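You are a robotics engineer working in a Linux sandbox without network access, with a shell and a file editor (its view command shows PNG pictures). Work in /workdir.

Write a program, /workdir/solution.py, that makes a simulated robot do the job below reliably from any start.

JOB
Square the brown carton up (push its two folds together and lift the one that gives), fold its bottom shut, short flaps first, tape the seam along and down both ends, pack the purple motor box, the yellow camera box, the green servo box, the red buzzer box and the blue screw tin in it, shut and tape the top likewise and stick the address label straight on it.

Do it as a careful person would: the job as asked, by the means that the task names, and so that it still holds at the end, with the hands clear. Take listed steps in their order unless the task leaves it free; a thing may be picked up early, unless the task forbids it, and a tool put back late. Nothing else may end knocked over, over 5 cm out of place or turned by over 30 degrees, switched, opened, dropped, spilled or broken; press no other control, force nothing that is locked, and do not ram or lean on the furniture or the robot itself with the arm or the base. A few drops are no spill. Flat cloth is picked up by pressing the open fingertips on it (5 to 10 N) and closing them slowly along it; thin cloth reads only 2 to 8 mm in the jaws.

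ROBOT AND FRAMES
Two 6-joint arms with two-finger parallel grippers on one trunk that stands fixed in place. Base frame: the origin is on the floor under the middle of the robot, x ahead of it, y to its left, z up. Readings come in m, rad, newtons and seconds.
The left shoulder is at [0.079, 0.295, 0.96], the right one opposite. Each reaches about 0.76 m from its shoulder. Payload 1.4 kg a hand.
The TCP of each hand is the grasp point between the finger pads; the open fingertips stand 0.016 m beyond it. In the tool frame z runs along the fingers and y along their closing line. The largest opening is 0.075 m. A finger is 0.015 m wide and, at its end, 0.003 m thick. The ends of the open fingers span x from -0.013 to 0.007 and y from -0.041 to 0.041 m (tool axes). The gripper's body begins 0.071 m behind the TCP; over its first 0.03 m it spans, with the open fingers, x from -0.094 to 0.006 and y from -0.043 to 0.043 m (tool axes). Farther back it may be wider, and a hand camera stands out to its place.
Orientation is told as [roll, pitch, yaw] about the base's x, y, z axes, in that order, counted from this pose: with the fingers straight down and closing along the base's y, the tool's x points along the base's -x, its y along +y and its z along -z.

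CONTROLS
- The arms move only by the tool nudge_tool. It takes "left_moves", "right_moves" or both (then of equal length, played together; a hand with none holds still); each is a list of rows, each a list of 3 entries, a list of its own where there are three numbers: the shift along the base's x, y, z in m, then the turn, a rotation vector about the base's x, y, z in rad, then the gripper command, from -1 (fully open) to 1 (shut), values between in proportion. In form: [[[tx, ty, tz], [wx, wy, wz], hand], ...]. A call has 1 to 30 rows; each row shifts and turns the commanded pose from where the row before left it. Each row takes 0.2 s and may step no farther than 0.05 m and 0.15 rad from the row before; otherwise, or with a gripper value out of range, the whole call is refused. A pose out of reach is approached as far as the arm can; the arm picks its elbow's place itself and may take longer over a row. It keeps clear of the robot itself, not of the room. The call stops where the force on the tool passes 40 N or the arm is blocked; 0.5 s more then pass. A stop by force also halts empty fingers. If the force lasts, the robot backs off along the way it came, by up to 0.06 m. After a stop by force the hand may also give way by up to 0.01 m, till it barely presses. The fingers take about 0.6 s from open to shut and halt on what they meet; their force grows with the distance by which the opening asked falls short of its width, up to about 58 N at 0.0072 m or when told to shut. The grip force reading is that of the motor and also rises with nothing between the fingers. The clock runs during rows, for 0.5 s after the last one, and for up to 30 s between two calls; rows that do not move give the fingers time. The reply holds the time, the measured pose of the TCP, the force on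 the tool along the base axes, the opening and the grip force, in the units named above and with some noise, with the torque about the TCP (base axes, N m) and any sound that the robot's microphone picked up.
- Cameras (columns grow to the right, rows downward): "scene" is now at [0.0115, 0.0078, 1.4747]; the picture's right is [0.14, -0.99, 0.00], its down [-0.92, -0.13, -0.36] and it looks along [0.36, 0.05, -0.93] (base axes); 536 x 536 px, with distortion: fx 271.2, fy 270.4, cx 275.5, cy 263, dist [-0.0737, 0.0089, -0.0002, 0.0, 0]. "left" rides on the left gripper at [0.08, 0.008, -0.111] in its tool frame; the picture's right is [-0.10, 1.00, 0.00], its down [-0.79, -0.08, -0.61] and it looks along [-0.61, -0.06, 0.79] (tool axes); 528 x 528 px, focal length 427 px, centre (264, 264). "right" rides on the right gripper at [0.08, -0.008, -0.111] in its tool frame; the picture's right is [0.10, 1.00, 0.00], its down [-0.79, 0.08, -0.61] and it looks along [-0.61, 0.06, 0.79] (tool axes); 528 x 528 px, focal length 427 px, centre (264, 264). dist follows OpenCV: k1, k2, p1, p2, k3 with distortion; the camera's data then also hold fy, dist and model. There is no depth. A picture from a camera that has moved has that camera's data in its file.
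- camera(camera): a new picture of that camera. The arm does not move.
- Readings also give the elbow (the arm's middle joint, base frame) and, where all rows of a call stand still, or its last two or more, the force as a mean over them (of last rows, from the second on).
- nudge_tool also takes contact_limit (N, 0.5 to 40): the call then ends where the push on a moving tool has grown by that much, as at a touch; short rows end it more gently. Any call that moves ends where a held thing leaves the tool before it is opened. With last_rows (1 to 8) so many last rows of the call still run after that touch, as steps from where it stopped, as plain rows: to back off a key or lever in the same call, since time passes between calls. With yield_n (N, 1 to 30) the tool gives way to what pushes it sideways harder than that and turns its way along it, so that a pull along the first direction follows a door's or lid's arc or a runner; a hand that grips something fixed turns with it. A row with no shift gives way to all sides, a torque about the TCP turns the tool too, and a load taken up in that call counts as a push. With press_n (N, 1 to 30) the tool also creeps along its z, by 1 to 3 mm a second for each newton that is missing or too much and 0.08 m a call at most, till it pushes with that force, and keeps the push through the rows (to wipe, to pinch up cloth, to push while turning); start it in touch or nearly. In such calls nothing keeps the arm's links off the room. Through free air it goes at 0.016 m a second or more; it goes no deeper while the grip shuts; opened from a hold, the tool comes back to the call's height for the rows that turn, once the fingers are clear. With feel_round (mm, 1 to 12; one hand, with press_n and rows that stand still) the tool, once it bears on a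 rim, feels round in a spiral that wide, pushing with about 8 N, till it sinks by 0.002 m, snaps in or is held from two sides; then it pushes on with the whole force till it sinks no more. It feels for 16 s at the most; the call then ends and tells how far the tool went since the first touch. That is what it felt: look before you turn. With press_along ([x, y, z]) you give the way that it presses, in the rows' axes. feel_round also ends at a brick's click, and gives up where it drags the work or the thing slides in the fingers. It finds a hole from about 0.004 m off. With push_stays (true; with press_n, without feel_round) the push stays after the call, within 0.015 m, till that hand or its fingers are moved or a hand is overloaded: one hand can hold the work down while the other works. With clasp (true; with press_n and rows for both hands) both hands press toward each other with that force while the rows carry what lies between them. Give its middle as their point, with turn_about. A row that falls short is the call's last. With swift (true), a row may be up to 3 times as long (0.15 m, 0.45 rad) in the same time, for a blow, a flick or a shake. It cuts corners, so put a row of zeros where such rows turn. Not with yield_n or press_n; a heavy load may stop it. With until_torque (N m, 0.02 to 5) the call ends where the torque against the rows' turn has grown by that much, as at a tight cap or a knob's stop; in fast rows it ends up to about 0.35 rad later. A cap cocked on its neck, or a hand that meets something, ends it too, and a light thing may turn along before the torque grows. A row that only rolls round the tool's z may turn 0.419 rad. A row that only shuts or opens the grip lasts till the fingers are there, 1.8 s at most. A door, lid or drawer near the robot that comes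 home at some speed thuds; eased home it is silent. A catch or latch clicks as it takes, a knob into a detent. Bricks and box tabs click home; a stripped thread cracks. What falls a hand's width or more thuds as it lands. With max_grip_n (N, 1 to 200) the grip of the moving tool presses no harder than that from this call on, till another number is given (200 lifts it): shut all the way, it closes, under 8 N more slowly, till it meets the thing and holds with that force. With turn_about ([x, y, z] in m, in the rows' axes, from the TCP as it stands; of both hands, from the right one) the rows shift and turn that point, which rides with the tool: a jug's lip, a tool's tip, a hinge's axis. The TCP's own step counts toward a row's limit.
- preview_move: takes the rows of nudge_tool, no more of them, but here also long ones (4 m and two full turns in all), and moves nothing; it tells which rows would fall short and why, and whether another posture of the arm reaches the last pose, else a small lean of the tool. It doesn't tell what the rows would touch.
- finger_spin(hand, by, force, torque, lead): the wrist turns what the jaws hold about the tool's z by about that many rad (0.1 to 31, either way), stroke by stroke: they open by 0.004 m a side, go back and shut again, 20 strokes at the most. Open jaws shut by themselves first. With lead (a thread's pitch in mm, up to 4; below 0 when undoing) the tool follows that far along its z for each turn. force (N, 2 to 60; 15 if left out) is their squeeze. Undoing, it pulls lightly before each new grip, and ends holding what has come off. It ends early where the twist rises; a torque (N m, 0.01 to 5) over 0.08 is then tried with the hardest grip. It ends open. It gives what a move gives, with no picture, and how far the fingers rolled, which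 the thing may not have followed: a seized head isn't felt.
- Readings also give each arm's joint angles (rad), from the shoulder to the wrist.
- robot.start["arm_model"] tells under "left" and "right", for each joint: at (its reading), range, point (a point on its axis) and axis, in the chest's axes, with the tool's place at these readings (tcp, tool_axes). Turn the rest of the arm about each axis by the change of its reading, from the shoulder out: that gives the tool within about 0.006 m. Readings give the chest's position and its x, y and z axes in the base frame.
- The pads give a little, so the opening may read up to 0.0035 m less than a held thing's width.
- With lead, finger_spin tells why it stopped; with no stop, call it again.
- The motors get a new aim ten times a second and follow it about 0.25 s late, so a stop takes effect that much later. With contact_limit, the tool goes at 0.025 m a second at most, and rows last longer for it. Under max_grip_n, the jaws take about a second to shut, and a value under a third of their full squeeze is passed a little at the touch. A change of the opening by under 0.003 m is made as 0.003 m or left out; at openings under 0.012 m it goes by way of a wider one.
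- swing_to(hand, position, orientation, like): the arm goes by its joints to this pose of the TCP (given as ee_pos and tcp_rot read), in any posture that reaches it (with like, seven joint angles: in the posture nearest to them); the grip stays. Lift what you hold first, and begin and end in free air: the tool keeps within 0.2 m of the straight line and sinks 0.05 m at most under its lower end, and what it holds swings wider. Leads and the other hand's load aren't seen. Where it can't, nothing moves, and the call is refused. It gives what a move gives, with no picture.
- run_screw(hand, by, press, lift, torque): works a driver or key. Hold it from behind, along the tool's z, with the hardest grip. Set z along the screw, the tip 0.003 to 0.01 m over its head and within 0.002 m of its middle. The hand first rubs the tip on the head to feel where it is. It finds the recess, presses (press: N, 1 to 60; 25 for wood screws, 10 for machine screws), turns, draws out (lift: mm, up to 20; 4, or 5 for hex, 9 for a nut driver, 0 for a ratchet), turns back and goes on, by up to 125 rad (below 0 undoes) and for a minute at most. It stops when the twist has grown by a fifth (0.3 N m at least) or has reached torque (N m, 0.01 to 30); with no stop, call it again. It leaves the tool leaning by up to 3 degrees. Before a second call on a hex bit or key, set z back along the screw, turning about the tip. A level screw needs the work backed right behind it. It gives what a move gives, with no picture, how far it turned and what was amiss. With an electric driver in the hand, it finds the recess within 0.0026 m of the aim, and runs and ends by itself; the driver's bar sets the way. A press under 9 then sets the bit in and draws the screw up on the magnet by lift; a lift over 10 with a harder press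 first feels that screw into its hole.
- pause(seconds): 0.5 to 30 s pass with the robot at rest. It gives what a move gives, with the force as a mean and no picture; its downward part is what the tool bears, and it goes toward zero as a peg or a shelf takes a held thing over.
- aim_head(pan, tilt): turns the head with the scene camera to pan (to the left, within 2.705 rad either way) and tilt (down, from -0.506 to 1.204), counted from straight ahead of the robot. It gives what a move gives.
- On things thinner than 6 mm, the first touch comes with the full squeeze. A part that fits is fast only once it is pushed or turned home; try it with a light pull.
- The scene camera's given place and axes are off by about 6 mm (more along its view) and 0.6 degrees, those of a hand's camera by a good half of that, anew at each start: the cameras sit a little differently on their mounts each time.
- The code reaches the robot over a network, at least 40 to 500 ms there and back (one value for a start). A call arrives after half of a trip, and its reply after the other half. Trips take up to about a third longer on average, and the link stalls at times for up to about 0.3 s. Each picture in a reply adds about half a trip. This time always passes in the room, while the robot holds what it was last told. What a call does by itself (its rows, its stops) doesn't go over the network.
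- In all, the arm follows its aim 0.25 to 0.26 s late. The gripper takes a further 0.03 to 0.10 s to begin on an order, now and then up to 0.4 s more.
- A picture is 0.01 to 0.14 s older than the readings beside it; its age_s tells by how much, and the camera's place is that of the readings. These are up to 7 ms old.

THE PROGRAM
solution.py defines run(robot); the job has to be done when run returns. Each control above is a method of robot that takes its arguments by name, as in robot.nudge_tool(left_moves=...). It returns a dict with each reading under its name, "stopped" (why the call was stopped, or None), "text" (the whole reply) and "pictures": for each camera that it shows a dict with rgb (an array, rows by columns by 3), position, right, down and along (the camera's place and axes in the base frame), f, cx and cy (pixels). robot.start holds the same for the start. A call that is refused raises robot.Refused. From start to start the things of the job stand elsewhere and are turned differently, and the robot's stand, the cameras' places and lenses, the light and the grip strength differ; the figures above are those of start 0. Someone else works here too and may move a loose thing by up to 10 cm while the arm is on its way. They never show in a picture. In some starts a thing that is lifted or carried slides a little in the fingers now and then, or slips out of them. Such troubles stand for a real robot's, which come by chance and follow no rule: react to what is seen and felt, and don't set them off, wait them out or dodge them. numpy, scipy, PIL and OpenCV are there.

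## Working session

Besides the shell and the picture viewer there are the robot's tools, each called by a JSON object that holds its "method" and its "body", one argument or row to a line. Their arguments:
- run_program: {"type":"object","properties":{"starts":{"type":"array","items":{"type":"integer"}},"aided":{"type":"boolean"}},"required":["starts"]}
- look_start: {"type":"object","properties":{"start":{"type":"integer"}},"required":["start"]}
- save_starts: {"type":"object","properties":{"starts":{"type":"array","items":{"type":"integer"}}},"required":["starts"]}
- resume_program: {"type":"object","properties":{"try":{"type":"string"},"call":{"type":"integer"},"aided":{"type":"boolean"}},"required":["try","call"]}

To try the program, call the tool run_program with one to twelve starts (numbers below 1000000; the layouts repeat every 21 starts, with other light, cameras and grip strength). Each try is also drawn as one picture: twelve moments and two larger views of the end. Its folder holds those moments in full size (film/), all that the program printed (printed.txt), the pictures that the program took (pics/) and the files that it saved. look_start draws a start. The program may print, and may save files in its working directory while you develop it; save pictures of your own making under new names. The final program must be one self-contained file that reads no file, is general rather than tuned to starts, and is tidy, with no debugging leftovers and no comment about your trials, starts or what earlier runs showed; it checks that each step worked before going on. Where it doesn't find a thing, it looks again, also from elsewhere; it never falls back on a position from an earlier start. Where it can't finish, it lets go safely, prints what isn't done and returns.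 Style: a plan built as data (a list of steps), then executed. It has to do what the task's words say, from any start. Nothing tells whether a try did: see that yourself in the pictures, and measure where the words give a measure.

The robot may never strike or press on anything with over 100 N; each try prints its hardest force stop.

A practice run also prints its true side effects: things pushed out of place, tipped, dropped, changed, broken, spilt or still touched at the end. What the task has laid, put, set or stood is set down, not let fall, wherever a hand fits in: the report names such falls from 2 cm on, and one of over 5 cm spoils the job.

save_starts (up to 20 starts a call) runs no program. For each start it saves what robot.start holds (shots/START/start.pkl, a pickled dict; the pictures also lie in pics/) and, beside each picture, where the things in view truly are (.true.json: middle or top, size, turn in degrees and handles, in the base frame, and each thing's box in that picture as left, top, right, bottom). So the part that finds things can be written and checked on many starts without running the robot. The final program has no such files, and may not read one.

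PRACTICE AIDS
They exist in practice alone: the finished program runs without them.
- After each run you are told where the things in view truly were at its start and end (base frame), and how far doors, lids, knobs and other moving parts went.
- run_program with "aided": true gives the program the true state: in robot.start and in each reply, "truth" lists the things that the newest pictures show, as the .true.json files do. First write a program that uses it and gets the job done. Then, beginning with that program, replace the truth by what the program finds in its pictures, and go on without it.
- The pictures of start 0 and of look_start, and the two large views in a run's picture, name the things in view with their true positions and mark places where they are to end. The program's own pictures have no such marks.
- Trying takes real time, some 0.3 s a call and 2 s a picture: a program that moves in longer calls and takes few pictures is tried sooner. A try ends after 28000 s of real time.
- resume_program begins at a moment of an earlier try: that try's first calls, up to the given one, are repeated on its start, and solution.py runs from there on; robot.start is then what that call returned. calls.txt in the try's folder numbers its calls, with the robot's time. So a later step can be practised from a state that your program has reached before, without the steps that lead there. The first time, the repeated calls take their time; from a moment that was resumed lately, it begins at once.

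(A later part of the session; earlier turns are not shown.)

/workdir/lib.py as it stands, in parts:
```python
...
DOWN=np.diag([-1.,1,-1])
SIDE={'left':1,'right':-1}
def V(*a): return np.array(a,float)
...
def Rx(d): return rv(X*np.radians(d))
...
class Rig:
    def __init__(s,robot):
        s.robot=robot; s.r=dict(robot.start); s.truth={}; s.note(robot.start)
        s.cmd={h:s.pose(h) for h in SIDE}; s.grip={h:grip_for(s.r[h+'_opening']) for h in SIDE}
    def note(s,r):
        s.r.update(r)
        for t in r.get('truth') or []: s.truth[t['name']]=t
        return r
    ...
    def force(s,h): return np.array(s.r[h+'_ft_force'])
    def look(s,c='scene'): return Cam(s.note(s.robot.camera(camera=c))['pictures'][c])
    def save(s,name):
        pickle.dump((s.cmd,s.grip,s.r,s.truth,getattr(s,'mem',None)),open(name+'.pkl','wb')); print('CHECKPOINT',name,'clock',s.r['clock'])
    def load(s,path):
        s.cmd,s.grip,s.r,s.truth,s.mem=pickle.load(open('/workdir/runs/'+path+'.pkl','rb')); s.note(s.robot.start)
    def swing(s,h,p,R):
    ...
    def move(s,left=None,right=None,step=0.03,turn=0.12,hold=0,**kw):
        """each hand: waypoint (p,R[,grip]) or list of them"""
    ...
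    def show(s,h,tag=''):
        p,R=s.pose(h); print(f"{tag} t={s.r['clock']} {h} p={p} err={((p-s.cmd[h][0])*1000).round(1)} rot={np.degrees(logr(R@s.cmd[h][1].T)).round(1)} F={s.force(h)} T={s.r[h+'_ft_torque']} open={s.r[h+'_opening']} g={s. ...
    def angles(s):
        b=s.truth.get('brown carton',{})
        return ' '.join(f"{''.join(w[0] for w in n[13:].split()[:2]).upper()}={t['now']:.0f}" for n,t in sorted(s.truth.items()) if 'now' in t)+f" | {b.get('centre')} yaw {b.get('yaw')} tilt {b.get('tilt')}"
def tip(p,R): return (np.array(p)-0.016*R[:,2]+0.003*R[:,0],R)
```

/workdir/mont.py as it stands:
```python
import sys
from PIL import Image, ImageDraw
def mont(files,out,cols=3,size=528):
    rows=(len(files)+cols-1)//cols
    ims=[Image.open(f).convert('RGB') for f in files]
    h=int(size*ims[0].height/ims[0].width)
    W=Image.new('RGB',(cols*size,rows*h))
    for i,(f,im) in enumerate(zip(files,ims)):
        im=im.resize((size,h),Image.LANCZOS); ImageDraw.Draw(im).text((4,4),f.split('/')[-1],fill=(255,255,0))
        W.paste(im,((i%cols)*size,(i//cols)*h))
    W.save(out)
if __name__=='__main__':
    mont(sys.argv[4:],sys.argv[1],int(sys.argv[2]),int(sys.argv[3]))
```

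{"method": "run_program", "body": {
  "starts": [8],
  "aided": true
}}

```text
start 8: the program ran to its end; ended at 46 s after 41 calls; force stops 0; side effects: none; picture: runs/007_start8/film.png
truly, at the start (base frame, m): brown carton middle [0.465, 0.035, 0.742], turned -90.0 degrees; purple motor box middle [0.463, 0.357, 0.764], turned -120.0 degrees; brown carton inside top [0.425, 0.035, 0.818], turned -90.0 degrees; yellow camera box middle [0.45, -0.274, 0.758], turned -167.0 degrees; green servo box middle [0.322, -0.367, 0.757], turned 95.0 degrees; red buzzer box middle [0.347, 0.336, 0.753], turned 57.0 degrees; blue screw tin middle [0.562, -0.26, 0.756], turned 14.0 degrees; address label middle [0.495, 0.245, 0.815], turned -90.0 degrees; brown carton left bottom flap middle [0.385, 0.07, 0.748], turned to 0.0 degrees (shut 90.0, open 0.0); brown carton front bottom flap middle [0.381, 0.035, 0.742], turned to 0.0 degrees (shut 90.0, open 0.0); brown carton left wall middle [0.465, 0.07, 0.748], turned to 2.0 degrees (shut 90.0, open 0.0); label feeder middle [0.521, 0.245, 0.777], turned -90.0 degrees; brown carton left top flap middle [0.545, 0.07, 0.748], turned to 0.0 degrees (shut 90.0, open 0.0); brown carton back bottom flap middle [0.381, -0.115, 0.751], turned to 0.0 degrees (shut 90.0, open 0.0); red tape gun middle [0.514, -0.401, 0.769], turned 2.0 degrees; brown carton front top flap middle [0.549, 0.035, 0.742], turned to 0.0 degrees (shut 90.0, open 0.0)
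truly, at the end (base frame, m): brown carton middle [0.464, 0.043, 0.742], turned -89.0 degrees; brown carton inside top [0.424, 0.043, 0.818], turned -89.0 degrees; yellow camera box middle [0.45, -0.279, 0.758], turned -171.0 degrees; green servo box middle [0.322, -0.367, 0.757], turned 95.0 degrees; red buzzer box middle [0.347, 0.336, 0.753], turned 57.0 degrees; blue screw tin middle [0.562, -0.26, 0.756], turned 14.0 degrees; address label middle [0.495, 0.245, 0.815], turned -90.0 degrees; brown carton left wall middle [0.464, 0.078, 0.748], turned to 2.0 degrees (shut 90.0, open 0.0); brown carton left bottom flap middle [0.384, 0.078, 0.748], turned to 0.0 degrees (shut 90.0, open 0.0); label feeder middle [0.521, 0.245, 0.777], turned -90.0 degrees; brown carton left top flap middle [0.544, 0.079, 0.748], turned to 0.0 degrees (shut 90.0, open 0.0); brown carton front bottom flap middle [0.38, 0.042, 0.742], turned to 0.0 degrees (shut 90.0, open 0.0); brown carton front top flap middle [0.548, 0.044, 0.742], turned to 0.0 degrees (shut 90.0, open 0.0); brown carton back wall middle [0.466, -0.107, 0.751], turned to 178.0 degrees (shut 90.0, open 0.0); brown carton back top flap middle [0.549, -0.106, 0.751], turned to 0.0 degrees (shut 90.0, open 0.0); brown carton back bottom flap middle [0.382, -0.107, 0.751], turned to 0.0 degrees (shut 90.0, open 0.0)
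truly, parts that move: brown carton left bottom flap turns from 90 (shut) to 0 (open) degrees: 0 at the start, 0 to 0 on the way, 0 at the end; brown carton front bottom flap turns from 90 (shut) to 0 (open) degrees: 0 at the start, 0 to 0 on the way, 0 at the end; brown carton left wall turns from 90 (shut) to 0 (open) degrees: 2 at the start, 2 to 2 on the way, 2 at the end; brown carton left top flap turns from 90 (shut) to 0 (open) degrees: 0 at the start, 0 to 0 on the way, 0 at the end; brown carton back bottom flap turns from 90 (shut) to 0 (open) degrees: 0 at the start, 0 to 0 on the way, 0 at the end; brown carton front top flap turns from 90 (shut) to 0 (open) degrees: 0 at the start, 0 to 0 on the way, 0 at the end; brown carton right wall turns from 90 (shut) to 0 (open) degrees: 2 at the start, 2 to 2 on the way, 2 at the end; brown carton back wall turns from 90 (shut) to 0 (open) degrees: 178 at the start, 178 to 178 on the way, 178 at the end
t=[-0.3 -0.7 -0.5] F=[-6.3  2.9  1.4] T=[0.01, -0.02, -0.09] open=0.0015 g=0.1
 t=16.5 right p=[ 0.4673 -0.2204  0.7594] err=[ 2.9 -0.7  0.4] rot=[ 0.  -0.9  0.5] F=[-1.9 -0.9  0.5] T=[0.04, -0.07, 0.02] open=0.0021 g=0.1
BB=0 BT=0 BW=178 FB=0 FT=0 LB=0 LT=0 LW=2 RB=-0 RT=-0 RW=2 | [0.464, 0.043, 0.742] yaw -89.0 tilt 0
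CHECKPOINT a clock 16.5
5 t=18.3 right p=[ 0.4658 -0.2202  0.7694] err=[ 1.4 -1.1 -2.7] rot=[ 0.1 -0.5  0.4] F=[ 1.7 -0.2 -2. ] T=[-0.01, -0.03, 0.03] open=0.0021 g=0.0
BB=0 BT=0 BW=178 FB=0 FT=0 LB=0 LT=0 LW=2 RB=-0 RT=-0 RW=2 | [0.464, 0.043, 0.742] yaw -89.0 tilt 0
10 t=19.8 right p=[ 0.4656 -0.2188  0.7821] err=[ 1.2 -1.4 -2.9] rot=[ 0.1 -0.5  0.5] F=[ 0.1  0.  -3. ] T=[0.01, -0.04, 0.05] open=0.0021 g=0.1
BB=0 BT=0 BW=178 FB=0 FT=0 LB=0 LT=0 LW=2 RB=-0 RT=-0 RW=2 | [0.464, 0.043, 0.742] yaw -89.0 tilt 0
20 t=21.6 right p=[ 0.4669 -0.2116  0.8073] err=[ 2.5 -0.9 -3. ] rot=[ 0.1 -0.5  0.4] F=[ 0.7 -0.7 -2.7] T=[0.03, -0.04, -0.02] open=0.0021 g=0.1
BB=0 BT=0 BW=178 FB=0 FT=0 LB=0 LT=0 LW=2 RB=-0 RT=-0 RW=2 | [0.464, 0.043, 0.742] yaw -89.0 tilt 0
30 t=23.2 right p=[ 0.4664 -0.1999  0.8317] err=[ 2.  -0.3 -2.3] rot=[ 0.1 -0.5  0.5] F=[ 0.3 -0.8 -2.6] T=[0.03, -0.05, 0.03] open=0.0021 g=0.0
BB=0 BT=0 BW=178 FB=0 FT=0 LB=0 LT=0 LW=2 RB=-0 RT=-0 RW=2 | [0.464, 0.043, 0.742] yaw -89.0 tilt 0
45 t=25.3 right p=[ 0.4676 -0.1756  0.8634] err=[ 3.2  0.2 -1.7] rot=[ 0.1 -0.7  0.5] F=[-2.7 -0.5 -1.7] T=[0.06, -0.02, 0.02] open=0.0021 g=0.1
BB=0 BT=0 BW=178 FB=0 FT=0 LB=0 LT=0 LW=2 RB=-0 RT=-0 RW=2 | [0.464, 0.043, 0.742] yaw -89.0 tilt 0
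60 t=27.1 right p=[ 0.4674 -0.146   0.8913] err=[ 3.  -1.3  2.4] rot=[ 0.4 -1.   0.5] F=[-7.3 -2.7 -1.8] T=[0.02, -0.05, 0.03] open=0.0021 g=0.0
BB=0 BT=0 BW=178 FB=0 FT=0 LB=0 LT=0 LW=2 RB=-0 RT=-0 RW=2 | [0.464, 0.043, 0.742] yaw -89.0 tilt 0
75 t=29.2 right p=[ 0.4669 -0.1071  0.9055] err=[2.5 1.4 1.6] rot=[ 0.5 -1.   0.6] F=[-8.7 -3.4 -1.7] T=[0.04, -0.04, 0.06] open=0.0021 g=0.1
BB=0 BT=0 BW=178 FB=0 FT=0 LB=0 LT=0 LW=2 RB=-0 RT=-0 RW=2 | [0.464, 0.043, 0.742] yaw -89.0 tilt 0
90 t=31.1 right p=[ 0.4685 -0.0688  0.9106] err=[4.1 0.9 1.6] rot=[ 0.9 -1.6  0.5] F=[-8.1 -5.1 -1.9] T=[0.1, -0.09, 0.05] open=0.0021 g=0.0
BB=0 BT=0 BW=178 FB=0 FT=0 LB=0 LT=0 LW=2 RB=-0 RT=-0 RW=2 | [0.464, 0.043, 0.742] yaw -89.0 tilt 0
BB=0 BT=0 BW=178 FB=0 FT=0 LB=0 LT=0 LW=2 RB=-0 RT=-0 RW=2 | [0.464, 0.043, 0.742] yaw -89.0 tilt 0
BB=0 BT=0 BW=178 FB=0 FT=0 LB=0 LT=0 LW=2 RB=-0 RT=-0 RW=2 | [0.464, 0.043, 0.742] yaw -89.0 tilt 0
```

```bash
cd /workdir; R=runs/007_start8; head -10 $R/printed.txt | cut -c1-200; python3 mont.py v/a.png 3 400 $(ls $R/pics/*left.png | tail -n +2 | head -3) $(ls $R/pics/*right.png | tail -n +2 | head -3)
```

```text
  STOPPED stopped in row 2 (left hand): the force on the tool changed by as much as was asked; the comman
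touch t=7.6 left p=[0.4531 0.156  0.7681] err=[0. 0. 0.] rot=[0. 0. 0.] F=[-3.8  1.7  0.2] T=[-0.02, -0.02, 0.03] open=0.0015 g=0.0
up t=8.9 left p=[0.4548 0.1564 0.7696] err=[ 1.7  0.4 -1.5] rot=[-0.1 -0.2 -0. ] F=[ 2.1 -0.3 -0.8] T=[-0.05, -0.03, 0.04] open=0.0015 g=0.1
  STOPPED stopped in row 2 (right hand): the force on the tool changed by as much as was asked; the comma
touch t=11.1 right p=[ 0.4644 -0.2397  0.756 ] err=[0. 0. 0.] rot=[0. 0. 0.] F=[-0.1  0.1  2.1] T=[-0.03, -0.04, 0.01] open=0.0021 g=0.0
up t=12.4 right p=[ 0.4648 -0.2395  0.7567] err=[ 0.4  0.2 -2.3] rot=[ 0.  -0.2  0. ] F=[ 2.5  0.1 -1.2] T=[-0.04, 0.03, 0.01] open=0.0021 g=0.1
 t=14.4 left p=[0.4574 0.1464 0.7718] err=[4.3 0.4 0.7] rot=[-0.3 -0.7 -0.5] F=[-6.4  2.2  2.1] T=[-0.01, -0.05, -0.06] open=0.0015 g=0.1
 t=14.4 right p=[ 0.4668 -0.2282  0.7584] err=[ 2.4 -0.5 -0.6] rot=[ 0.  -0.6  0.5] F=[ 1.2 -0.2 -0.2] T=[0.01, -0.06, 0.04] open=0.0021 g=0.0
BB=0 BT=0 BW=178 FB=0 FT=0 LB=0 LT=0 LW=2 RB=-0 RT=-0 RW=2 | [0.465, 0.036, 0.742] yaw -90.0 tilt 0
 t=16.5 left p=[0.4574 0.1463 0.7718] err=[4.3 0.3 0.7] rot=[-0.3 -0.7 -0.5] F=[-6.3  2.9  1.4] T=[0.01, -0.02, -0.09] open=0.0015 g=0.1
```

View /workdir/v/a.png

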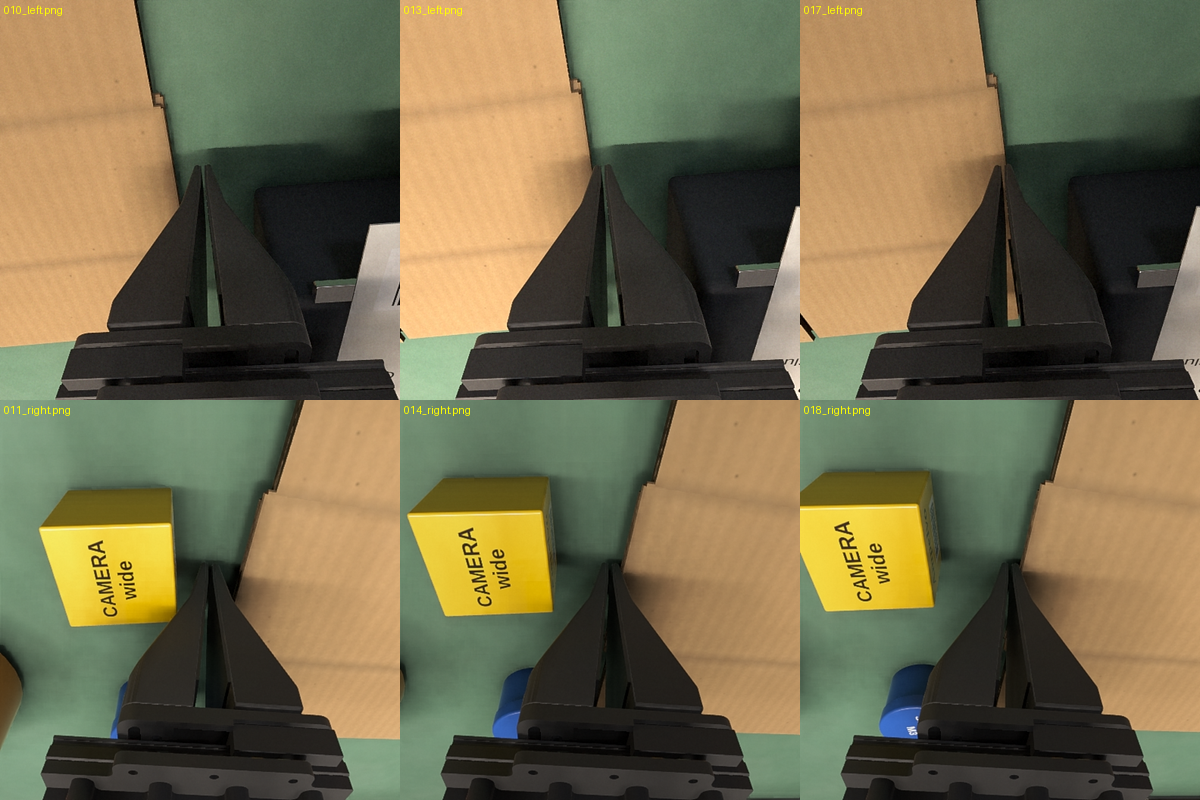

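```bash
cd /workdir; cat > solution.py <<'E'
import sys; sys.path.insert(0,'/workdir')
from lib import *
def run(robot):
    g=Rig(robot)
    g.note(robot.aim_head(pan=0,tilt=1.0))
    x=0.45
    RL=Rx(-25)@DOWN; RR=Rx(15)@DOWN
    L=V(x,0.232+0.012,0.74); R=V(x,-0.138-0.012,0.74)
    g.move(left=tip(L+Z*0.15,RL)+(0.95,),right=tip(R+Z*0.15,RR)+(0.95,))
    g.move(left=tip(L+Z*0.025,RL),right=tip(R+Z*0.025,RR),hold=2)
    for h in SIDE:
        g.move(**{h:(g.cmd[h][0]-Z*0.05,None)},contact_limit=3); g.show(h,'touch')
        g.move(**{h:(g.cmd[h][0]+Z*0.002,None)},hold=2)
    g.move(left=(g.cmd['left'][0]-Y*0.010,None),right=(g.cmd['right'][0]+Y*0.012,None),step=0.005,hold=2)
    g.move(right=(g.cmd['right'][0]+Y*0.008,None),step=0.004,hold=2); g.show('left'); g.show('right')
    g.look('left'); g.look('right'); g.look(); print(g.angles())
    g.save('a')
    p0=g.cmd['right'][0]
    for th in (5,10,20,30,45,60,75,90):
        t=np.radians(th)
        g.move(right=(p0+V(0,0.15*(1-np.cos(t)),0.15*np.sin(t)),None),step=0.01,hold=1)
        if th in (10,30,60,90,120): g.look('right')
        g.look(); print(th,g.angles())
    g.move(right=(g.cmd['right'][0]+V(0,-0.12,0.05),None),step=0.01,hold=2); g.look(); print(g.angles())
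    g.note(robot.pause(seconds=10)); g.look(); print(g.angles())
E
```

```text
(no output)
```

{"method": "run_program", "body": {
  "starts": [4],
  "aided": true
}}

```text
start 4: the program ran to its end; ended at 43 s after 36 calls; force stops 0; side effects: pc carton is still touched; pc carton left is still touched; picture: runs/008_start4/film.png
truly, at the start (base frame, m): brown carton middle [0.453, 0.122, 0.742], turned -90.0 degrees; purple motor box middle [0.457, 0.342, 0.764], turned 11.0 degrees; brown carton inside top [0.414, 0.122, 0.818], turned -90.0 degrees; yellow camera box middle [0.638, -0.199, 0.758], turned -35.0 degrees; green servo box middle [0.503, -0.2, 0.757], turned -158.0 degrees; red buzzer box middle [0.374, 0.324, 0.753], turned 97.0 degrees; blue screw tin middle [0.631, -0.108, 0.756], turned -2.0 degrees; address label middle [0.608, 0.371, 0.815], turned -114.0 degrees; brown carton left bottom flap middle [0.373, 0.157, 0.748], turned to 0.0 degrees (shut 90.0, open 0.0); brown carton front bottom flap middle [0.37, 0.122, 0.742], turned to 0.0 degrees (shut 90.0, open 0.0); brown carton left wall middle [0.453, 0.157, 0.748], turned to 2.0 degrees (shut 90.0, open 0.0); brown carton left top flap middle [0.533, 0.158, 0.748], turned to 0.0 degrees (shut 90.0, open 0.0); red tape gun middle [0.534, -0.318, 0.769], turned 3.0 degrees; brown carton front top flap middle [0.537, 0.122, 0.742], turned to 0.0 degrees (shut 90.0, open 0.0); brown carton back bottom flap middle [0.37, -0.028, 0.751], turned to 0.0 degrees (shut 90.0, open 0.0); brown carton back wall middle [0.454, -0.028, 0.751], turned to 178.0 degrees (shut 90.0, open 0.0)
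truly, at the end (base frame, m): brown carton middle [0.453, 0.124, 0.742], turned -90.0 degrees; purple motor box middle [0.457, 0.342, 0.764], turned 11.0 degrees; brown carton inside top [0.414, 0.124, 0.818], turned -90.0 degrees; yellow camera box middle [0.638, -0.199, 0.758], turned -35.0 degrees; green servo box middle [0.503, -0.2, 0.757], turned -158.0 degrees; red buzzer box middle [0.374, 0.324, 0.753], turned 97.0 degrees; blue screw tin middle [0.631, -0.108, 0.756], turned -2.0 degrees; address label middle [0.608, 0.371, 0.815], turned -114.0 degrees; brown carton left wall middle [0.453, 0.159, 0.748], turned to 2.0 degrees (shut 90.0, open 0.0); brown carton left bottom flap middle [0.373, 0.159, 0.748], turned to 0.0 degrees (shut 90.0, open 0.0); brown carton left top flap middle [0.533, 0.16, 0.748], turned to 0.0 degrees (shut 90.0, open 0.0); brown carton front bottom flap middle [0.369, 0.124, 0.742], turned to 0.0 degrees (shut 90.0, open 0.0); brown carton front top flap middle [0.537, 0.125, 0.742], turned to 0.0 degrees (shut 90.0, open 0.0); brown carton back wall middle [0.454, -0.026, 0.751], turned to 178.0 degrees (shut 90.0, open 0.0); label feeder middle [0.632, 0.36, 0.777], turned -114.0 degrees; brown carton back bottom flap middle [0.37, -0.026, 0.751], turned to 0.0 degrees (shut 90.0, open 0.0)
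truly, parts that move: brown carton left bottom flap turns from 90 (shut) to 0 (open) degrees: 0 at the start, 0 to 0 on the way, 0 at the end; brown carton front bottom flap turns from 90 (shut) to 0 (open) degrees: 0 at the start, 0 to 0 on the way, 0 at the end; brown carton left wall turns from 90 (shut) to 0 (open) degrees: 2 at the start, 2 to 2 on the way, 2 at the end; brown carton left top flap turns from 90 (shut) to 0 (open) degrees: 0 at the start, 0 to 0 on the way, 0 at the end; brown carton front top flap turns from 90 (shut) to 0 (open) degrees: 0 at the start, 0 to 0 on the way, 0 at the end; brown carton back bottom flap turns from 90 (shut) to 0 (open) degrees: 0 at the start, 0 to 0 on the way, 0 at the end; brown carton back wall turns from 90 (shut) to 0 (open) degrees: 178 at the start, 178 to 178 on the way, 178 at the end; brown carton right wall turns from 90 (shut) to 0 (open) degrees: 2 at the start, 2 to 2 on the way, 2 at the end
  STOPPED stopped in row 2 (left hand): the force on the tool changed by as much as was asked; the comman
touch t=8.1 left p=[0.4458 0.2491 0.7556] err=[0. 0. 0.] rot=[0. 0. 0.] F=[0.9 0.8 0.3] T=[-0.01, -0.05, -0.02] open=0.0025 g=0.1
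  STOPPED stopped in row 2 (right hand): the force on the tool changed by as much as was asked; the comma
touch t=11.4 right p=[ 0.4452 -0.1551  0.758 ] err=[0. 0. 0.] rot=[0. 0. 0.] F=[-3.8 -0.8  0.6] T=[0.04, 0.01, 0.01] open=0.0013 g=0.1
 t=15.6 left p=[0.4457 0.2435 0.7556] err=[-0.1  4.4 -2. ] rot=[ 0.7 -0.2 -0.4] F=[4.9 2.9 1.4] T=[0.02, -0.01, 0.01] open=0.0027 g=0.1
 t=15.6 right p=[ 0.4469 -0.1363  0.761 ] err=[ 1.7 -1.2  1. ] rot=[-0.1 -0.7  0.5] F=[-5.7 -2.1  1.8] T=[0.07, -0.05, 0.04] open=0.0013 g=0.1
BB=0 BT=0 BW=178 FB=0 FT=0 LB=0 LT=0 LW=2 RB=-0 RT=-0 RW=2 | [0.453, 0.124, 0.742] yaw -90.0 tilt 0
CHECKPOINT a clock 15.6
5 BB=0 BT=0 BW=178 FB=0 FT=0 LB=0 LT=0 LW=2 RB=-0 RT=-0 RW=2 | [0.453, 0.125, 0.742] yaw -90.0 tilt 0
10 BB=0 BT=0 BW=178 FB=0 FT=0 LB=0 LT=0 LW=2 RB=-0 RT=-0 RW=2 | [0.453, 0.125, 0.742] yaw -90.0 tilt 0
20 BB=0 BT=0 BW=178 FB=0 FT=0 LB=0 LT=0 LW=2 RB=-0 RT=-0 RW=2 | [0.453, 0.125, 0.742] yaw -90.0 tilt 0
30 BB=0 BT=0 BW=178 FB=0 FT=0 LB=0 LT=0 LW=2 RB=-0 RT=-0 RW=2 | [0.453, 0.125, 0.742] yaw -90.0 tilt 0
45 BB=0 BT=0 BW=178 FB=0 FT=0 LB=0 LT=0 LW=2 RB=-0 RT=-0 RW=2 | [0.453, 0.125, 0.742] yaw -90.0 tilt 0
60 BB=0 BT=0 BW=178 FB=0 FT=0 LB=0 LT=0 LW=2 RB=-0 RT=-0 RW=2 | [0.453, 0.125, 0.742] yaw -90.0 tilt 0
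75 BB=0 BT=0 BW=178 FB=0 FT=0 LB=0 LT=0 LW=2 RB=-0 RT=-0 RW=2 | [0.453, 0.125, 0.742] yaw -90.0 tilt 0
90 BB=0 BT=0 BW=178 FB=0 FT=0 LB=0 LT=0 LW=2 RB=-0 RT=-0 RW=2 | [0.453, 0.125, 0.742] yaw -90.0 tilt 0
BB=0 BT=0 BW=178 FB=0 FT=0 LB=0 LT=0 LW=2 RB=-0 RT=-0 RW=2 | [0.453, 0.124, 0.742] yaw -90.0 tilt 0
BB=0 BT=0 BW=178 FB=0 FT=0 LB=0 LT=0 LW=2 RB=-0 RT=-0 RW=2 | [0.453, 0.124, 0.742] yaw -90.0 tilt 0
```

```bash
cd /workdir; python3 - <<'E'
s=open('lib.py').read()
s=s.replace("s.truth={}; s.note(robot.start)","s.truth={}; s.calls=-1; s.mem={}; s.note(robot.start)")
s=s.replace("        s.r.update(r)\n","        s.r.update(r); s.calls+=1\n")
s=s.replace("""getattr(s,'mem',None)),open(name+'.pkl','wb')); print('CHECKPOINT',name,'clock',s.r['clock'])""","""s.mem,s.calls),open(name+'.pkl','wb')); print('CHECKPOINT',name,'call',s.calls,'clock',s.r['clock'])""")
s=s.replace("""s.cmd,s.grip,s.r,s.truth,s.mem=pickle.load(open('/workdir/runs/'+path+'.pkl','rb')); s.note(s.robot.start)""","""d=pickle.load(open('/workdir/runs/'+path+'.pkl','rb')); s.cmd,s.grip,s.r,s.truth,s.mem=d[:5]; s.note(s.robot.start); s.calls=d[5] if len(d)>5 else 0""")
open('lib.py','w').write(s)
E
sed -n 8,14p runs/008_start4/calls.txt
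cat > solution.py <<'E'
import sys; sys.path.insert(0,'/workdir')
from lib import *
def run(robot):
    g=Rig(robot); g.load('008_start4/a'); g.calls=12
    for i in range(3):
        g.move(left=(g.cmd['left'][0]-Y*0.004,None),right=(g.cmd['right'][0]+Y*0.004,None),step=0.004,hold=2); g.show('left'); g.show('right')
    g.look('right'); g.look(); print(g.angles())
    p0=g.cmd['right'][0]
    for th in (3,6,10,20,30,45,60,75,90):
        t=np.radians(th)
        g.move(right=(p0+V(0,0.15*(1-np.cos(t)),0.15*np.sin(t)),None),step=0.01,hold=1)
        if th in (6,30,60,90,120): g.look('right')
        g.look(); print(th,g.angles())
    g.save('b')
    g.move(right=(g.cmd['right'][0]+V(0,-0.12,0.05),None),step=0.01,hold=2); g.look(); print(g.angles())
    g.note(robot.pause(seconds=10)); g.look(); print(g.angles())
E
```

```text
8 14.2 s nudge_tool
9 15.6 s nudge_tool
10 15.7 s camera
11 15.8 s camera
12 15.9 s camera
13 17.1 s nudge_tool
14 17.2 s camera
```

{"method": "resume_program", "body": {
  "try": "008_start4",
  "call": 12,
  "aided": true
}}

```text
start 4: the program ran to its end; ended at 45 s after 31 calls; force stops 0; side effects: pc carton right is still touched; pc carton left is still touched; picture: runs/009_start4/film.png
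truly, at the start (base frame, m): brown carton middle [0.453, 0.122, 0.742], turned -90.0 degrees; purple motor box middle [0.457, 0.342, 0.764], turned 11.0 degrees; brown carton inside top [0.414, 0.122, 0.818], turned -90.0 degrees; yellow camera box middle [0.638, -0.199, 0.758], turned -35.0 degrees; green servo box middle [0.503, -0.2, 0.757], turned -158.0 degrees; red buzzer box middle [0.374, 0.324, 0.753], turned 97.0 degrees; blue screw tin middle [0.631, -0.108, 0.756], turned -2.0 degrees; address label middle [0.608, 0.371, 0.815], turned -114.0 degrees; brown carton left bottom flap middle [0.373, 0.157, 0.748], turned to 0.0 degrees (shut 90.0, open 0.0); brown carton front bottom flap middle [0.37, 0.122, 0.742], turned to 0.0 degrees (shut 90.0, open 0.0); brown carton left wall middle [0.453, 0.157, 0.748], turned to 2.0 degrees (shut 90.0, open 0.0); brown carton left top flap middle [0.533, 0.158, 0.748], turned to 0.0 degrees (shut 90.0, open 0.0); red tape gun middle [0.534, -0.318, 0.769], turned 3.0 degrees; brown carton front top flap middle [0.537, 0.122, 0.742], turned to 0.0 degrees (shut 90.0, open 0.0); brown carton back bottom flap middle [0.37, -0.028, 0.751], turned to 0.0 degrees (shut 90.0, open 0.0); brown carton back wall middle [0.454, -0.028, 0.751], turned to 178.0 degrees (shut 90.0, open 0.0)
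truly, at the end (base frame, m): brown carton middle [0.47, 0.172, 0.782], turned -75.0 degrees; purple motor box middle [0.457, 0.342, 0.764], turned 11.0 degrees; brown carton inside top [0.424, 0.189, 0.854], turned -75.0 degrees; yellow camera box middle [0.638, -0.199, 0.758], turned -35.0 degrees; green servo box middle [0.503, -0.2, 0.757], turned -158.0 degrees; red buzzer box middle [0.374, 0.324, 0.753], turned 97.0 degrees; blue screw tin middle [0.631, -0.108, 0.756], turned -2.0 degrees; address label middle [0.608, 0.371, 0.815], turned -114.0 degrees; brown carton left wall middle [0.461, 0.206, 0.775], turned to 2.0 degrees (shut 90.0, open 0.0); brown carton right wall middle [0.514, 0.007, 0.854], turned to 2.0 degrees (shut 90.0, open 0.0); brown carton right bottom flap middle [0.437, -0.014, 0.854], turned to -0.0 degrees (shut 90.0, open 0.0); brown carton left bottom flap middle [0.384, 0.185, 0.775], turned to 0.0 degrees (shut 90.0, open 0.0); brown carton left top flap middle [0.538, 0.226, 0.775], turned to 0.0 degrees (shut 90.0, open 0.0); brown carton back wall middle [0.505, 0.041, 0.847], turned to 178.0 degrees (shut 90.0, open 0.0); brown carton back bottom flap middle [0.424, 0.019, 0.847], turned to 0.0 degrees (shut 90.0, open 0.0); brown carton front bottom flap middle [0.389, 0.15, 0.782], turned to 0.0 degrees (shut 90.0, open 0.0)
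truly, parts that move: brown carton left bottom flap turns from 90 (shut) to 0 (open) degrees: 0 at the start, 0 to 0 on the way, 0 at the end; brown carton front bottom flap turns from 90 (shut) to 0 (open) degrees: 0 at the start, 0 to 0 on the way, 0 at the end; brown carton left wall turns from 90 (shut) to 0 (open) degrees: 2 at the start, 2 to 2.1 on the way, 2 at the end; brown carton left top flap turns from 90 (shut) to 0 (open) degrees: 0 at the start, 0 to 0 on the way, 0 at the end; brown carton front top flap turns from 90 (shut) to 0 (open) degrees: 0 at the start, 0 to 0 on the way, 0 at the end; brown carton back bottom flap turns from 90 (shut) to 0 (open) degrees: 0 at the start, 0 to 0 on the way, 0 at the end; brown carton back wall turns from 90 (shut) to 0 (open) degrees: 178 at the start, 178 to 178 on the way, 178 at the end; brown carton right wall turns from 90 (shut) to 0 (open) degrees: 2 at the start, 2 to 2 on the way, 2 at the end
 t=17.1 left p=[0.4452 0.2406 0.7556] err=[-0.6  5.5 -2. ] rot=[ 1.  -0.2 -0.6] F=[-0.3  4.7  3.7] T=[-0.04, -0.05, -0.01] open=0.0025 g=0.2
 t=17.1 right p=[ 0.4473 -0.1345  0.7602] err=[ 2.1 -3.4  0.2] rot=[-0.8 -0.8  0.6] F=[-4.9 -3.   2.3] T=[0.06, -0.04, 0.01] open=0.0012 g=0.1
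 t=18.3 left p=[0.4455 0.24   0.7554] err=[-0.3  8.9 -2.2] rot=[ 1.7 -0.2 -0.9] F=[0.6 7.2 4. ] T=[-0.07, -0.06, -0.03] open=0.0022 g=0.1
 t=18.3 right p=[ 0.4473 -0.1339  0.7603] err=[ 2.1 -6.8  0.3] rot=[-1.7 -0.8  0.7] F=[-5.6 -5.7  3. ] T=[0.02, -0.09, 0.01] open=0.0011 g=0.0
 t=19.5 left p=[0.4454 0.2391 0.7554] err=[-0.4 12.  -2.2] rot=[ 2.5 -0.3 -1.1] F=[2.7 9.2 5.8] T=[-0.07, -0.03, -0.08] open=0.0022 g=0.1
 t=19.5 right p=[ 0.447  -0.1331  0.7602] err=[  1.8 -10.    0.2] rot=[-2.4 -0.8  0.7] F=[-5.6 -7.1  3.9] T=[0.03, -0.07, 0.05] open=0.0011 g=0.0
BB=0 BT=0 BW=178 FB=0 FT=0 LB=0 LT=0 LW=2 RB=-0 RT=-0 RW=2 | [0.453, 0.124, 0.742] yaw -89.0 tilt 0
3 BB=0 BT=0 BW=178 FB=0 FT=0 LB=0 LT=0 LW=2 RB=-0 RT=-0 RW=2 | [0.453, 0.123, 0.742] yaw -89.0 tilt 0
6 BB=0 BT=0 BW=178 FB=0 FT=0 LB=0 LT=0 LW=2 RB=-0 RT=-0 RW=2 | [0.452, 0.123, 0.744] yaw -90.0 tilt 1
10 BB=0 BT=0 BW=178 FB=0 FT=0 LB=0 LT=0 LW=2 RB=-0 RT=-0 RW=2 | [0.452, 0.123, 0.747] yaw -90.0 tilt 3
20 BB=0 BT=0 BW=178 FB=0 FT=0 LB=0 LT=0 LW=2 RB=-0 RT=-0 RW=2 | [0.452, 0.123, 0.754] yaw -90.0 tilt 6
30 BB=0 BT=0 BW=178 FB=0 FT=0 LB=0 LT=0 LW=2 RB=-0 RT=-0 RW=2 | [0.452, 0.124, 0.761] yaw -90.0 tilt 10
45 BB=0 BT=0 BW=178 FB=0 FT=0 LB=0 LT=0 LW=2 RB=-0 RT=-0 RW=2 | [0.451, 0.127, 0.771] yaw -90.0 tilt 15
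60 BB=0 BT=0 BW=178 FB=0 FT=0 LB=0 LT=0 LW=2 RB=-0 RT=-0 RW=2 | [0.45, 0.132, 0.779] yaw -91.0 tilt 20
75 BB=0 BT=0 BW=178 FB=0 FT=0 LB=0 LT=0 LW=2 RB=-0 RT=-0 RW=2 | [0.451, 0.142, 0.784] yaw -90.0 tilt 23
90 BB=0 BT=0 BW=178 FB=0 FT=0 LB=0 LT=0 LW=2 RB=-0 RT=-0 RW=2 | [0.468, 0.168, 0.777] yaw -77.0 tilt 19
CHECKPOINT b call 39 clock 33.1
  STOPPED stopped in row 1 (right hand): the arm was blocked (hand on something outside); the commanded p
BB=0 BT=0 BW=178 FB=0 FT=0 LB=0 LT=0 LW=2 RB=-0 RT=-0 RW=2 | [0.47, 0.172, 0.782] yaw -75.0 tilt 22
BB=0 BT=0 BW=178 FB=0 FT=0 LB=0 LT=0 LW=2 RB=-0 RT=-0 RW=2 | [0.47, 0.172, 0.782] yaw -75.0 tilt 22
```

```bash
cd /workdir; cat > solution.py <<'E'
import sys; sys.path.insert(0,'/workdir')
from lib import *
def run(robot):
    g=Rig(robot); g.load('008_start4/a'); g.calls=12
    g.move(left=(g.cmd['left'][0]-Y*0.012,None),right=(g.cmd['right'][0]+Y*0.012,None),step=0.004,hold=2)
    g.move(right=(g.cmd['right'][0]+V(0,0.002,0.04),None),step=0.01,hold=1)
    g.look('right');g.look('left'); g.look(); print(g.angles()); g.save('b')
    for i in range(8):
        g.move(left=(g.cmd['left'][0]-Y*0.004,None),right=(g.cmd['right'][0]+Y*0.004,None),step=0.004,hold=2); g.show('left'); g.show('right')
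        g.look(); print(g.angles())
        if g.truth['brown carton left wall']['now']>10: break
    g.look('right');g.look('left'); g.save('c')
E
```

```text
(no output)
```

{"method": "resume_program", "body": {
  "try": "008_start4",
  "call": 12,
  "aided": true
}}

```text
start 4: the program ran to its end; ended at 30 s after 23 calls; force stops 0; side effects: pc carton is still touched; pc carton back is still touched; pc carton left is still touched; picture: runs/010_start4/film.png
truly, at the start (base frame, m): brown carton middle [0.453, 0.122, 0.742], turned -90.0 degrees; purple motor box middle [0.457, 0.342, 0.764], turned 11.0 degrees; brown carton inside top [0.414, 0.122, 0.818], turned -90.0 degrees; yellow camera box middle [0.638, -0.199, 0.758], turned -35.0 degrees; green servo box middle [0.503, -0.2, 0.757], turned -158.0 degrees; red buzzer box middle [0.374, 0.324, 0.753], turned 97.0 degrees; blue screw tin middle [0.631, -0.108, 0.756], turned -2.0 degrees; address label middle [0.608, 0.371, 0.815], turned -114.0 degrees; brown carton left bottom flap middle [0.373, 0.157, 0.748], turned to 0.0 degrees (shut 90.0, open 0.0); brown carton front bottom flap middle [0.37, 0.122, 0.742], turned to 0.0 degrees (shut 90.0, open 0.0); brown carton left wall middle [0.453, 0.157, 0.748], turned to 2.0 degrees (shut 90.0, open 0.0); brown carton left top flap middle [0.533, 0.158, 0.748], turned to 0.0 degrees (shut 90.0, open 0.0); red tape gun middle [0.534, -0.318, 0.769], turned 3.0 degrees; brown carton front top flap middle [0.537, 0.122, 0.742], turned to 0.0 degrees (shut 90.0, open 0.0); brown carton back bottom flap middle [0.37, -0.028, 0.751], turned to 0.0 degrees (shut 90.0, open 0.0); brown carton back wall middle [0.454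, -0.028, 0.751], turned to 178.0 degrees (shut 90.0, open 0.0)
truly, at the end (base frame, m): brown carton middle [0.451, 0.122, 0.752], turned -90.0 degrees; purple motor box middle [0.457, 0.342, 0.764], turned 11.0 degrees; brown carton inside top [0.412, 0.129, 0.828], turned -90.0 degrees; yellow camera box middle [0.638, -0.199, 0.758], turned -35.0 degrees; green servo box middle [0.503, -0.2, 0.757], turned -158.0 degrees; red buzzer box middle [0.374, 0.324, 0.753], turned 97.0 degrees; blue screw tin middle [0.631, -0.108, 0.756], turned -2.0 degrees; address label middle [0.608, 0.371, 0.815], turned -114.0 degrees; brown carton left wall middle [0.451, 0.157, 0.755], turned to 2.1 degrees (shut 90.0, open 0.0); brown carton right wall middle [0.452, -0.062, 0.771], turned to 2.1 degrees (shut 90.0, open 0.0); brown carton right bottom flap middle [0.372, -0.062, 0.771], turned to -0.0 degrees (shut 90.0, open 0.0); brown carton left bottom flap middle [0.371, 0.157, 0.755], turned to 0.0 degrees (shut 90.0, open 0.0); brown carton back wall middle [0.452, -0.027, 0.775], turned to 178.0 degrees (shut 90.0, open 0.0); brown carton left top flap middle [0.531, 0.158, 0.755], turned to 0.0 degrees (shut 90.0, open 0.0); brown carton right top flap middle [0.532, -0.062, 0.771], turned to -0.0 degrees (shut 90.0, open 0.0); brown carton back bottom flap middle [0.368, -0.027, 0.775], turned to 0.0 degrees (shut 90.0, open 0.0)
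truly, parts that move: brown carton left bottom flap turns from 90 (shut) to 0 (open) degrees: 0 at the start, 0 to 0 on the way, 0 at the end; brown carton front bottom flap turns from 90 (shut) to 0 (open) degrees: 0 at the start, 0 to 0 on the way, 0 at the end; brown carton left wall turns from 90 (shut) to 0 (open) degrees: 2 at the start, 2 to 2.1 on the way, 2.1 at the end; brown carton left top flap turns from 90 (shut) to 0 (open) degrees: 0 at the start, 0 to 0 on the way, 0 at the end; brown carton front top flap turns from 90 (shut) to 0 (open) degrees: 0 at the start, 0 to 0 on the way, 0 at the end; brown carton back bottom flap turns from 90 (shut) to 0 (open) degrees: 0 at the start, 0 to 0 on the way, 0 at the end; brown carton back wall turns from 90 (shut) to 0 (open) degrees: 178 at the start, 178 to 178 on the way, 178 at the end; brown carton right wall turns from 90 (shut) to 0 (open) degrees: 2 at the start, 2 to 2.1 on the way, 2.1 at the end
 -0.08, 0.01] open=0.0008 g=0.1
BB=0 BT=0 BW=178 FB=0 FT=0 LB=0 LT=0 LW=2 RB=-0 RT=-0 RW=2 | [0.452, 0.123, 0.752] yaw -90.0 tilt 5
 t=23.5 left p=[0.4449 0.2352 0.7552] err=[-0.9 20.1 -2.4] rot=[ 4.6 -0.4 -1.5] F=[ 4.5 13.  10.3] T=[-0.09, 0.0, -0.08] open=0.0019 g=0.0
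 t=23.5 right p=[ 0.4457 -0.131   0.796 ] err=[  0.5 -21.9  -4. ] rot=[-5.6 -0.5  1.3] F=[ -5.3 -10.3   1.1] T=[-0.02, -0.05, 0.01] open=0.0006 g=0.1
BB=0 BT=0 BW=178 FB=0 FT=0 LB=0 LT=0 LW=2 RB=-0 RT=-0 RW=2 | [0.452, 0.122, 0.752] yaw -90.0 tilt 5
 t=24.8 left p=[0.4448 0.2342 0.7548] err=[-1.  23.1 -2.8] rot=[ 5.5 -0.4 -1.6] F=[ 3.2 13.7 11.8] T=[0.06, -0.06, -0.09] open=0.0018 g=0.0
 t=24.8 right p=[ 0.4446 -0.1307  0.7957] err=[ -0.6 -25.6  -4.3] rot=[-6.5 -0.5  1.4] F=[ -5.4 -11.7   0.7] T=[0.04, -0.04, -0.03] open=0.0004 g=0.0
BB=0 BT=0 BW=178 FB=0 FT=0 LB=0 LT=0 LW=2 RB=-0 RT=-0 RW=2 | [0.452, 0.122, 0.752] yaw -90.0 tilt 5
 t=26.1 left p=[0.4446 0.2336 0.7549] err=[-1.2 26.5 -2.7] rot=[ 6.3 -0.5 -1.8] F=[ 4.8 15.1 11.4] T=[-0.01, 0.0, -0.04] open=0.0018 g=0.1
 t=26.1 right p=[ 0.4444 -0.13    0.7962] err=[ -0.8 -28.9  -3.8] rot=[-7.2 -0.5  1.3] F=[ -5.9 -12.7   0.4] T=[0.03, -0.08, -0.03] open=0.0004 g=0.0
BB=0 BT=0 BW=178 FB=0 FT=0 LB=0 LT=0 LW=2 RB=-0 RT=-0 RW=2 | [0.452, 0.122, 0.752] yaw -90.0 tilt 5
 t=27.4 left p=[0.4444 0.2327 0.7547] err=[-1.4 29.6 -2.9] rot=[ 7.3 -0.6 -1.9] F=[ 3.7 15.9 13.7] T=[0.03, -0.01, -0.06] open=0.0019 g=0.1
 t=27.4 right p=[ 0.444  -0.1293  0.7953] err=[ -1.2 -32.2  -4.7] rot=[-8.2 -0.5  1.3] F=[ -6.2 -13.3   2.7] T=[0.1, -0.07, -0.09] open=0.0003 g=0.1
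BB=0 BT=0 BW=178 FB=0 FT=0 LB=0 LT=0 LW=2 RB=-0 RT=-0 RW=2 | [0.452, 0.122, 0.752] yaw -90.0 tilt 5
 t=28.6 left p=[0.4443 0.232  0.7545] err=[-1.5 32.9 -3.1] rot=[ 8.  -0.6 -2.1] F=[ 3.8 18.1 15. ] T=[0.01, 0.01, -0.03] open=0.0018 g=0.1
 t=28.6 right p=[ 0.4441 -0.1288  0.7957] err=[ -1.1 -35.7  -4.3] rot=[-8.9 -0.4  1.4] F=[ -5.3 -15.6   1. ] T=[0.05, -0.01, -0.06] open=0.0001 g=0.1
BB=0 BT=0 BW=178 FB=0 FT=0 LB=0 LT=0 LW=2 RB=-0 RT=-0 RW=2 | [0.452, 0.122, 0.752] yaw -90.0 tilt 5
 t=30.0 left p=[0.4443 0.2312 0.7544] err=[-1.5 36.1 -3.2] rot=[ 9.1 -0.7 -2.2] F=[ 4.1 20.1 17.4] T=[0.04, -0.02, -0.09] open=0.0018 g=0.0
 t=30.0 right p=[ 0.4434 -0.1282  0.7951] err=[ -1.8 -39.1  -4.9] rot=[-9.9 -0.3  1.5] F=[ -5.9 -16.5   2.1] T=[0.08, -0.05, -0.11] open=0.0001 g=0.0
BB=0 BT=0 BW=178 FB=0 FT=0 LB=0 LT=0 LW=2 RB=-0 RT=-0 RW=2 | [0.451, 0.122, 0.752] yaw -90.0 tilt 5
CHECKPOINT c call 35 clock 30.0
```

```bash
cd /workdir; R=runs/010_start4; python3 mont.py v/a.png 2 528 $(ls $R/pics/*left.png | tail -1) $(ls $R/pics/*right.png | tail -1)
cat > solution.py <<'E'
import sys; sys.path.insert(0,'/workdir')
from lib import *
def run(robot):
    g=Rig(robot); g.load('010_start4/c')
    for i in range(8):
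        st=g.move(left=(g.cmd['left'][0]-Y*0.004,Rx(-2)@g.cmd['left'][1]),right=(g.cmd['right'][0]+Y*0.004,Rx(1)@g.cmd['right'][1]),step=0.004,hold=2)
        g.look(); print(g.force('left'),g.force('right'),g.angles())
        if st or g.truth['brown carton left wall']['now']>10: break
    g.look('right');g.look('left'); g.save('c')
E
```

```text
(no output)
```

View /workdir/v/a.png

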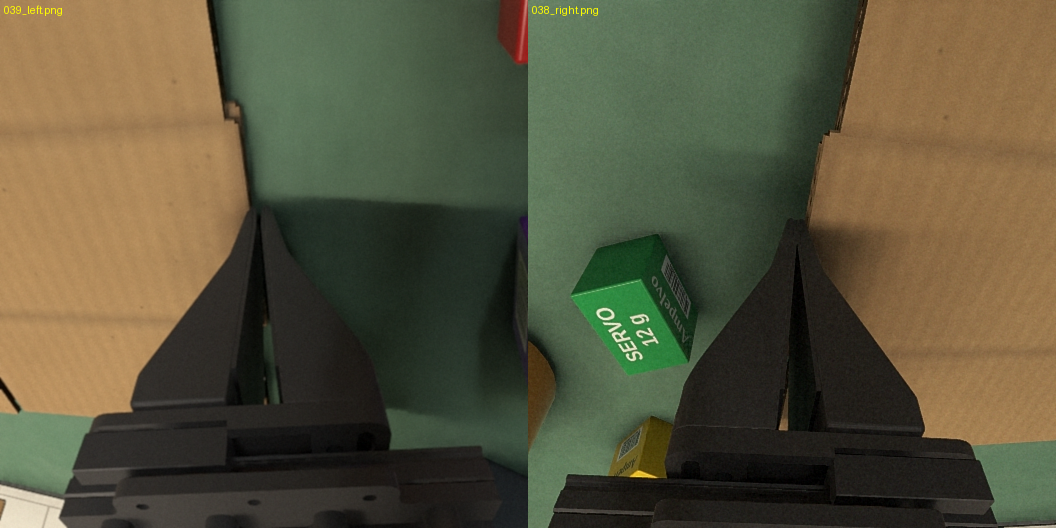

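{"method": "resume_program", "body": {
  "try": "010_start4",
  "call": 35,
  "aided": true
}}

```text
start 4: the program ran to its end; ended at 37 s after 12 calls; force stops 1, the hardest at 42 N; side effects: pc carton is still touched; pc carton back is still touched; pc carton left is still touched; picture: runs/011_start4/film.png
truly, at the start (base frame, m): brown carton middle [0.453, 0.122, 0.742], turned -90.0 degrees; purple motor box middle [0.457, 0.342, 0.764], turned 11.0 degrees; brown carton inside top [0.414, 0.122, 0.818], turned -90.0 degrees; yellow camera box middle [0.638, -0.199, 0.758], turned -35.0 degrees; green servo box middle [0.503, -0.2, 0.757], turned -158.0 degrees; red buzzer box middle [0.374, 0.324, 0.753], turned 97.0 degrees; blue screw tin middle [0.631, -0.108, 0.756], turned -2.0 degrees; address label middle [0.608, 0.371, 0.815], turned -114.0 degrees; brown carton left bottom flap middle [0.373, 0.157, 0.748], turned to 0.0 degrees (shut 90.0, open 0.0); brown carton front bottom flap middle [0.37, 0.122, 0.742], turned to 0.0 degrees (shut 90.0, open 0.0); brown carton left wall middle [0.453, 0.157, 0.748], turned to 2.0 degrees (shut 90.0, open 0.0); brown carton left top flap middle [0.533, 0.158, 0.748], turned to 0.0 degrees (shut 90.0, open 0.0); red tape gun middle [0.534, -0.318, 0.769], turned 3.0 degrees; brown carton front top flap middle [0.537, 0.122, 0.742], turned to 0.0 degrees (shut 90.0, open 0.0); brown carton back bottom flap middle [0.37, -0.028, 0.751], turned to 0.0 degrees (shut 90.0, open 0.0); brown carton back wall middle [0.454, -0.028, 0.751], turned to 178.0 degrees (shut 90.0, open 0.0)
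truly, at the end (base frame, m): brown carton middle [0.45, 0.123, 0.75], turned -90.0 degrees; purple motor box middle [0.457, 0.342, 0.764], turned 11.0 degrees; brown carton inside top [0.411, 0.129, 0.827], turned -90.0 degrees; yellow camera box middle [0.638, -0.199, 0.758], turned -35.0 degrees; green servo box middle [0.503, -0.2, 0.757], turned -158.0 degrees; red buzzer box middle [0.374, 0.324, 0.753], turned 97.0 degrees; blue screw tin middle [0.631, -0.108, 0.756], turned -2.0 degrees; address label middle [0.608, 0.371, 0.815], turned -114.0 degrees; brown carton left wall middle [0.451, 0.159, 0.754], turned to 2.2 degrees (shut 90.0, open 0.0); brown carton right wall middle [0.449, -0.061, 0.768], turned to 2.2 degrees (shut 90.0, open 0.0); brown carton right bottom flap middle [0.369, -0.061, 0.768], turned to -0.0 degrees (shut 90.0, open 0.0); brown carton left bottom flap middle [0.371, 0.159, 0.754], turned to 0.0 degrees (shut 90.0, open 0.0); brown carton back wall middle [0.45, -0.025, 0.772], turned to 177.8 degrees (shut 90.0, open 0.0); brown carton left top flap middle [0.531, 0.158, 0.754], turned to 0.0 degrees (shut 90.0, open 0.0); brown carton right top flap middle [0.529, -0.061, 0.768], turned to -0.0 degrees (shut 90.0, open 0.0); brown carton back bottom flap middle [0.366, -0.025, 0.772], turned to 0.0 degrees (shut 90.0, open 0.0)
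truly, parts that move: brown carton left bottom flap turns from 90 (shut) to 0 (open) degrees: 0 at the start, 0 to 0 on the way, 0 at the end; brown carton front bottom flap turns from 90 (shut) to 0 (open) degrees: 0 at the start, 0 to 0 on the way, 0 at the end; brown carton left wall turns from 90 (shut) to 0 (open) degrees: 2 at the start, 2 to 2.2 on the way, 2.2 at the end; brown carton left top flap turns from 90 (shut) to 0 (open) degrees: 0 at the start, 0 to 0 on the way, 0 at the end; brown carton front top flap turns from 90 (shut) to 0 (open) degrees: 0 at the start, 0 to 0 on the way, 0 at the end; brown carton back bottom flap turns from 90 (shut) to 0 (open) degrees: 0 at the start, 0 to 0 on the way, 0 at the end; brown carton back wall turns from 90 (shut) to 0 (open) degrees: 178 at the start, 177.8 to 178 on the way, 177.8 at the end; brown carton right wall turns from 90 (shut) to 0 (open) degrees: 2 at the start, 2 to 2.2 on the way, 2.2 at the end
[-1.  19.1 19.4] [ -5.  -17.2   2.4] BB=0 BT=0 BW=178 FB=0 FT=0 LB=0 LT=0 LW=2 RB=-0 RT=-0 RW=2 | [0.451, 0.122, 0.751] yaw -90.0 tilt 5
[ 0.1 19.9 22.5] [  4.7 -14.4   1.5] BB=0 BT=0 BW=178 FB=0 FT=0 LB=0 LT=0 LW=2 RB=-0 RT=-0 RW=2 | [0.451, 0.122, 0.751] yaw -90.0 tilt 5
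[-0.2 22.2 27.4] [ -3.8 -19.5   1.2] BB=0 BT=0 BW=178 FB=0 FT=0 LB=0 LT=0 LW=2 RB=-0 RT=-0 RW=2 | [0.45, 0.122, 0.75] yaw -90.0 tilt 5
[-0.1 24.4 29.2] [  3.1 -18.4   2.9] BB=0 BT=0 BW=178 FB=0 FT=0 LB=0 LT=0 LW=2 RB=-0 RT=-0 RW=2 | [0.45, 0.122, 0.75] yaw -90.0 tilt 5
  STOPPED stopped in row 3 (left hand): the force on the tool passed its limit at 42 N (the readings are 
[ 4.4  5.9 10.7] [ 2.6 -2.3 -0.5] BB=0 BT=0 BW=178 FB=0 FT=0 LB=0 LT=0 LW=2 RB=-0 RT=-0 RW=2 | [0.45, 0.123, 0.75] yaw -90.0 tilt 4
CHECKPOINT c call 47 clock 36.6
```

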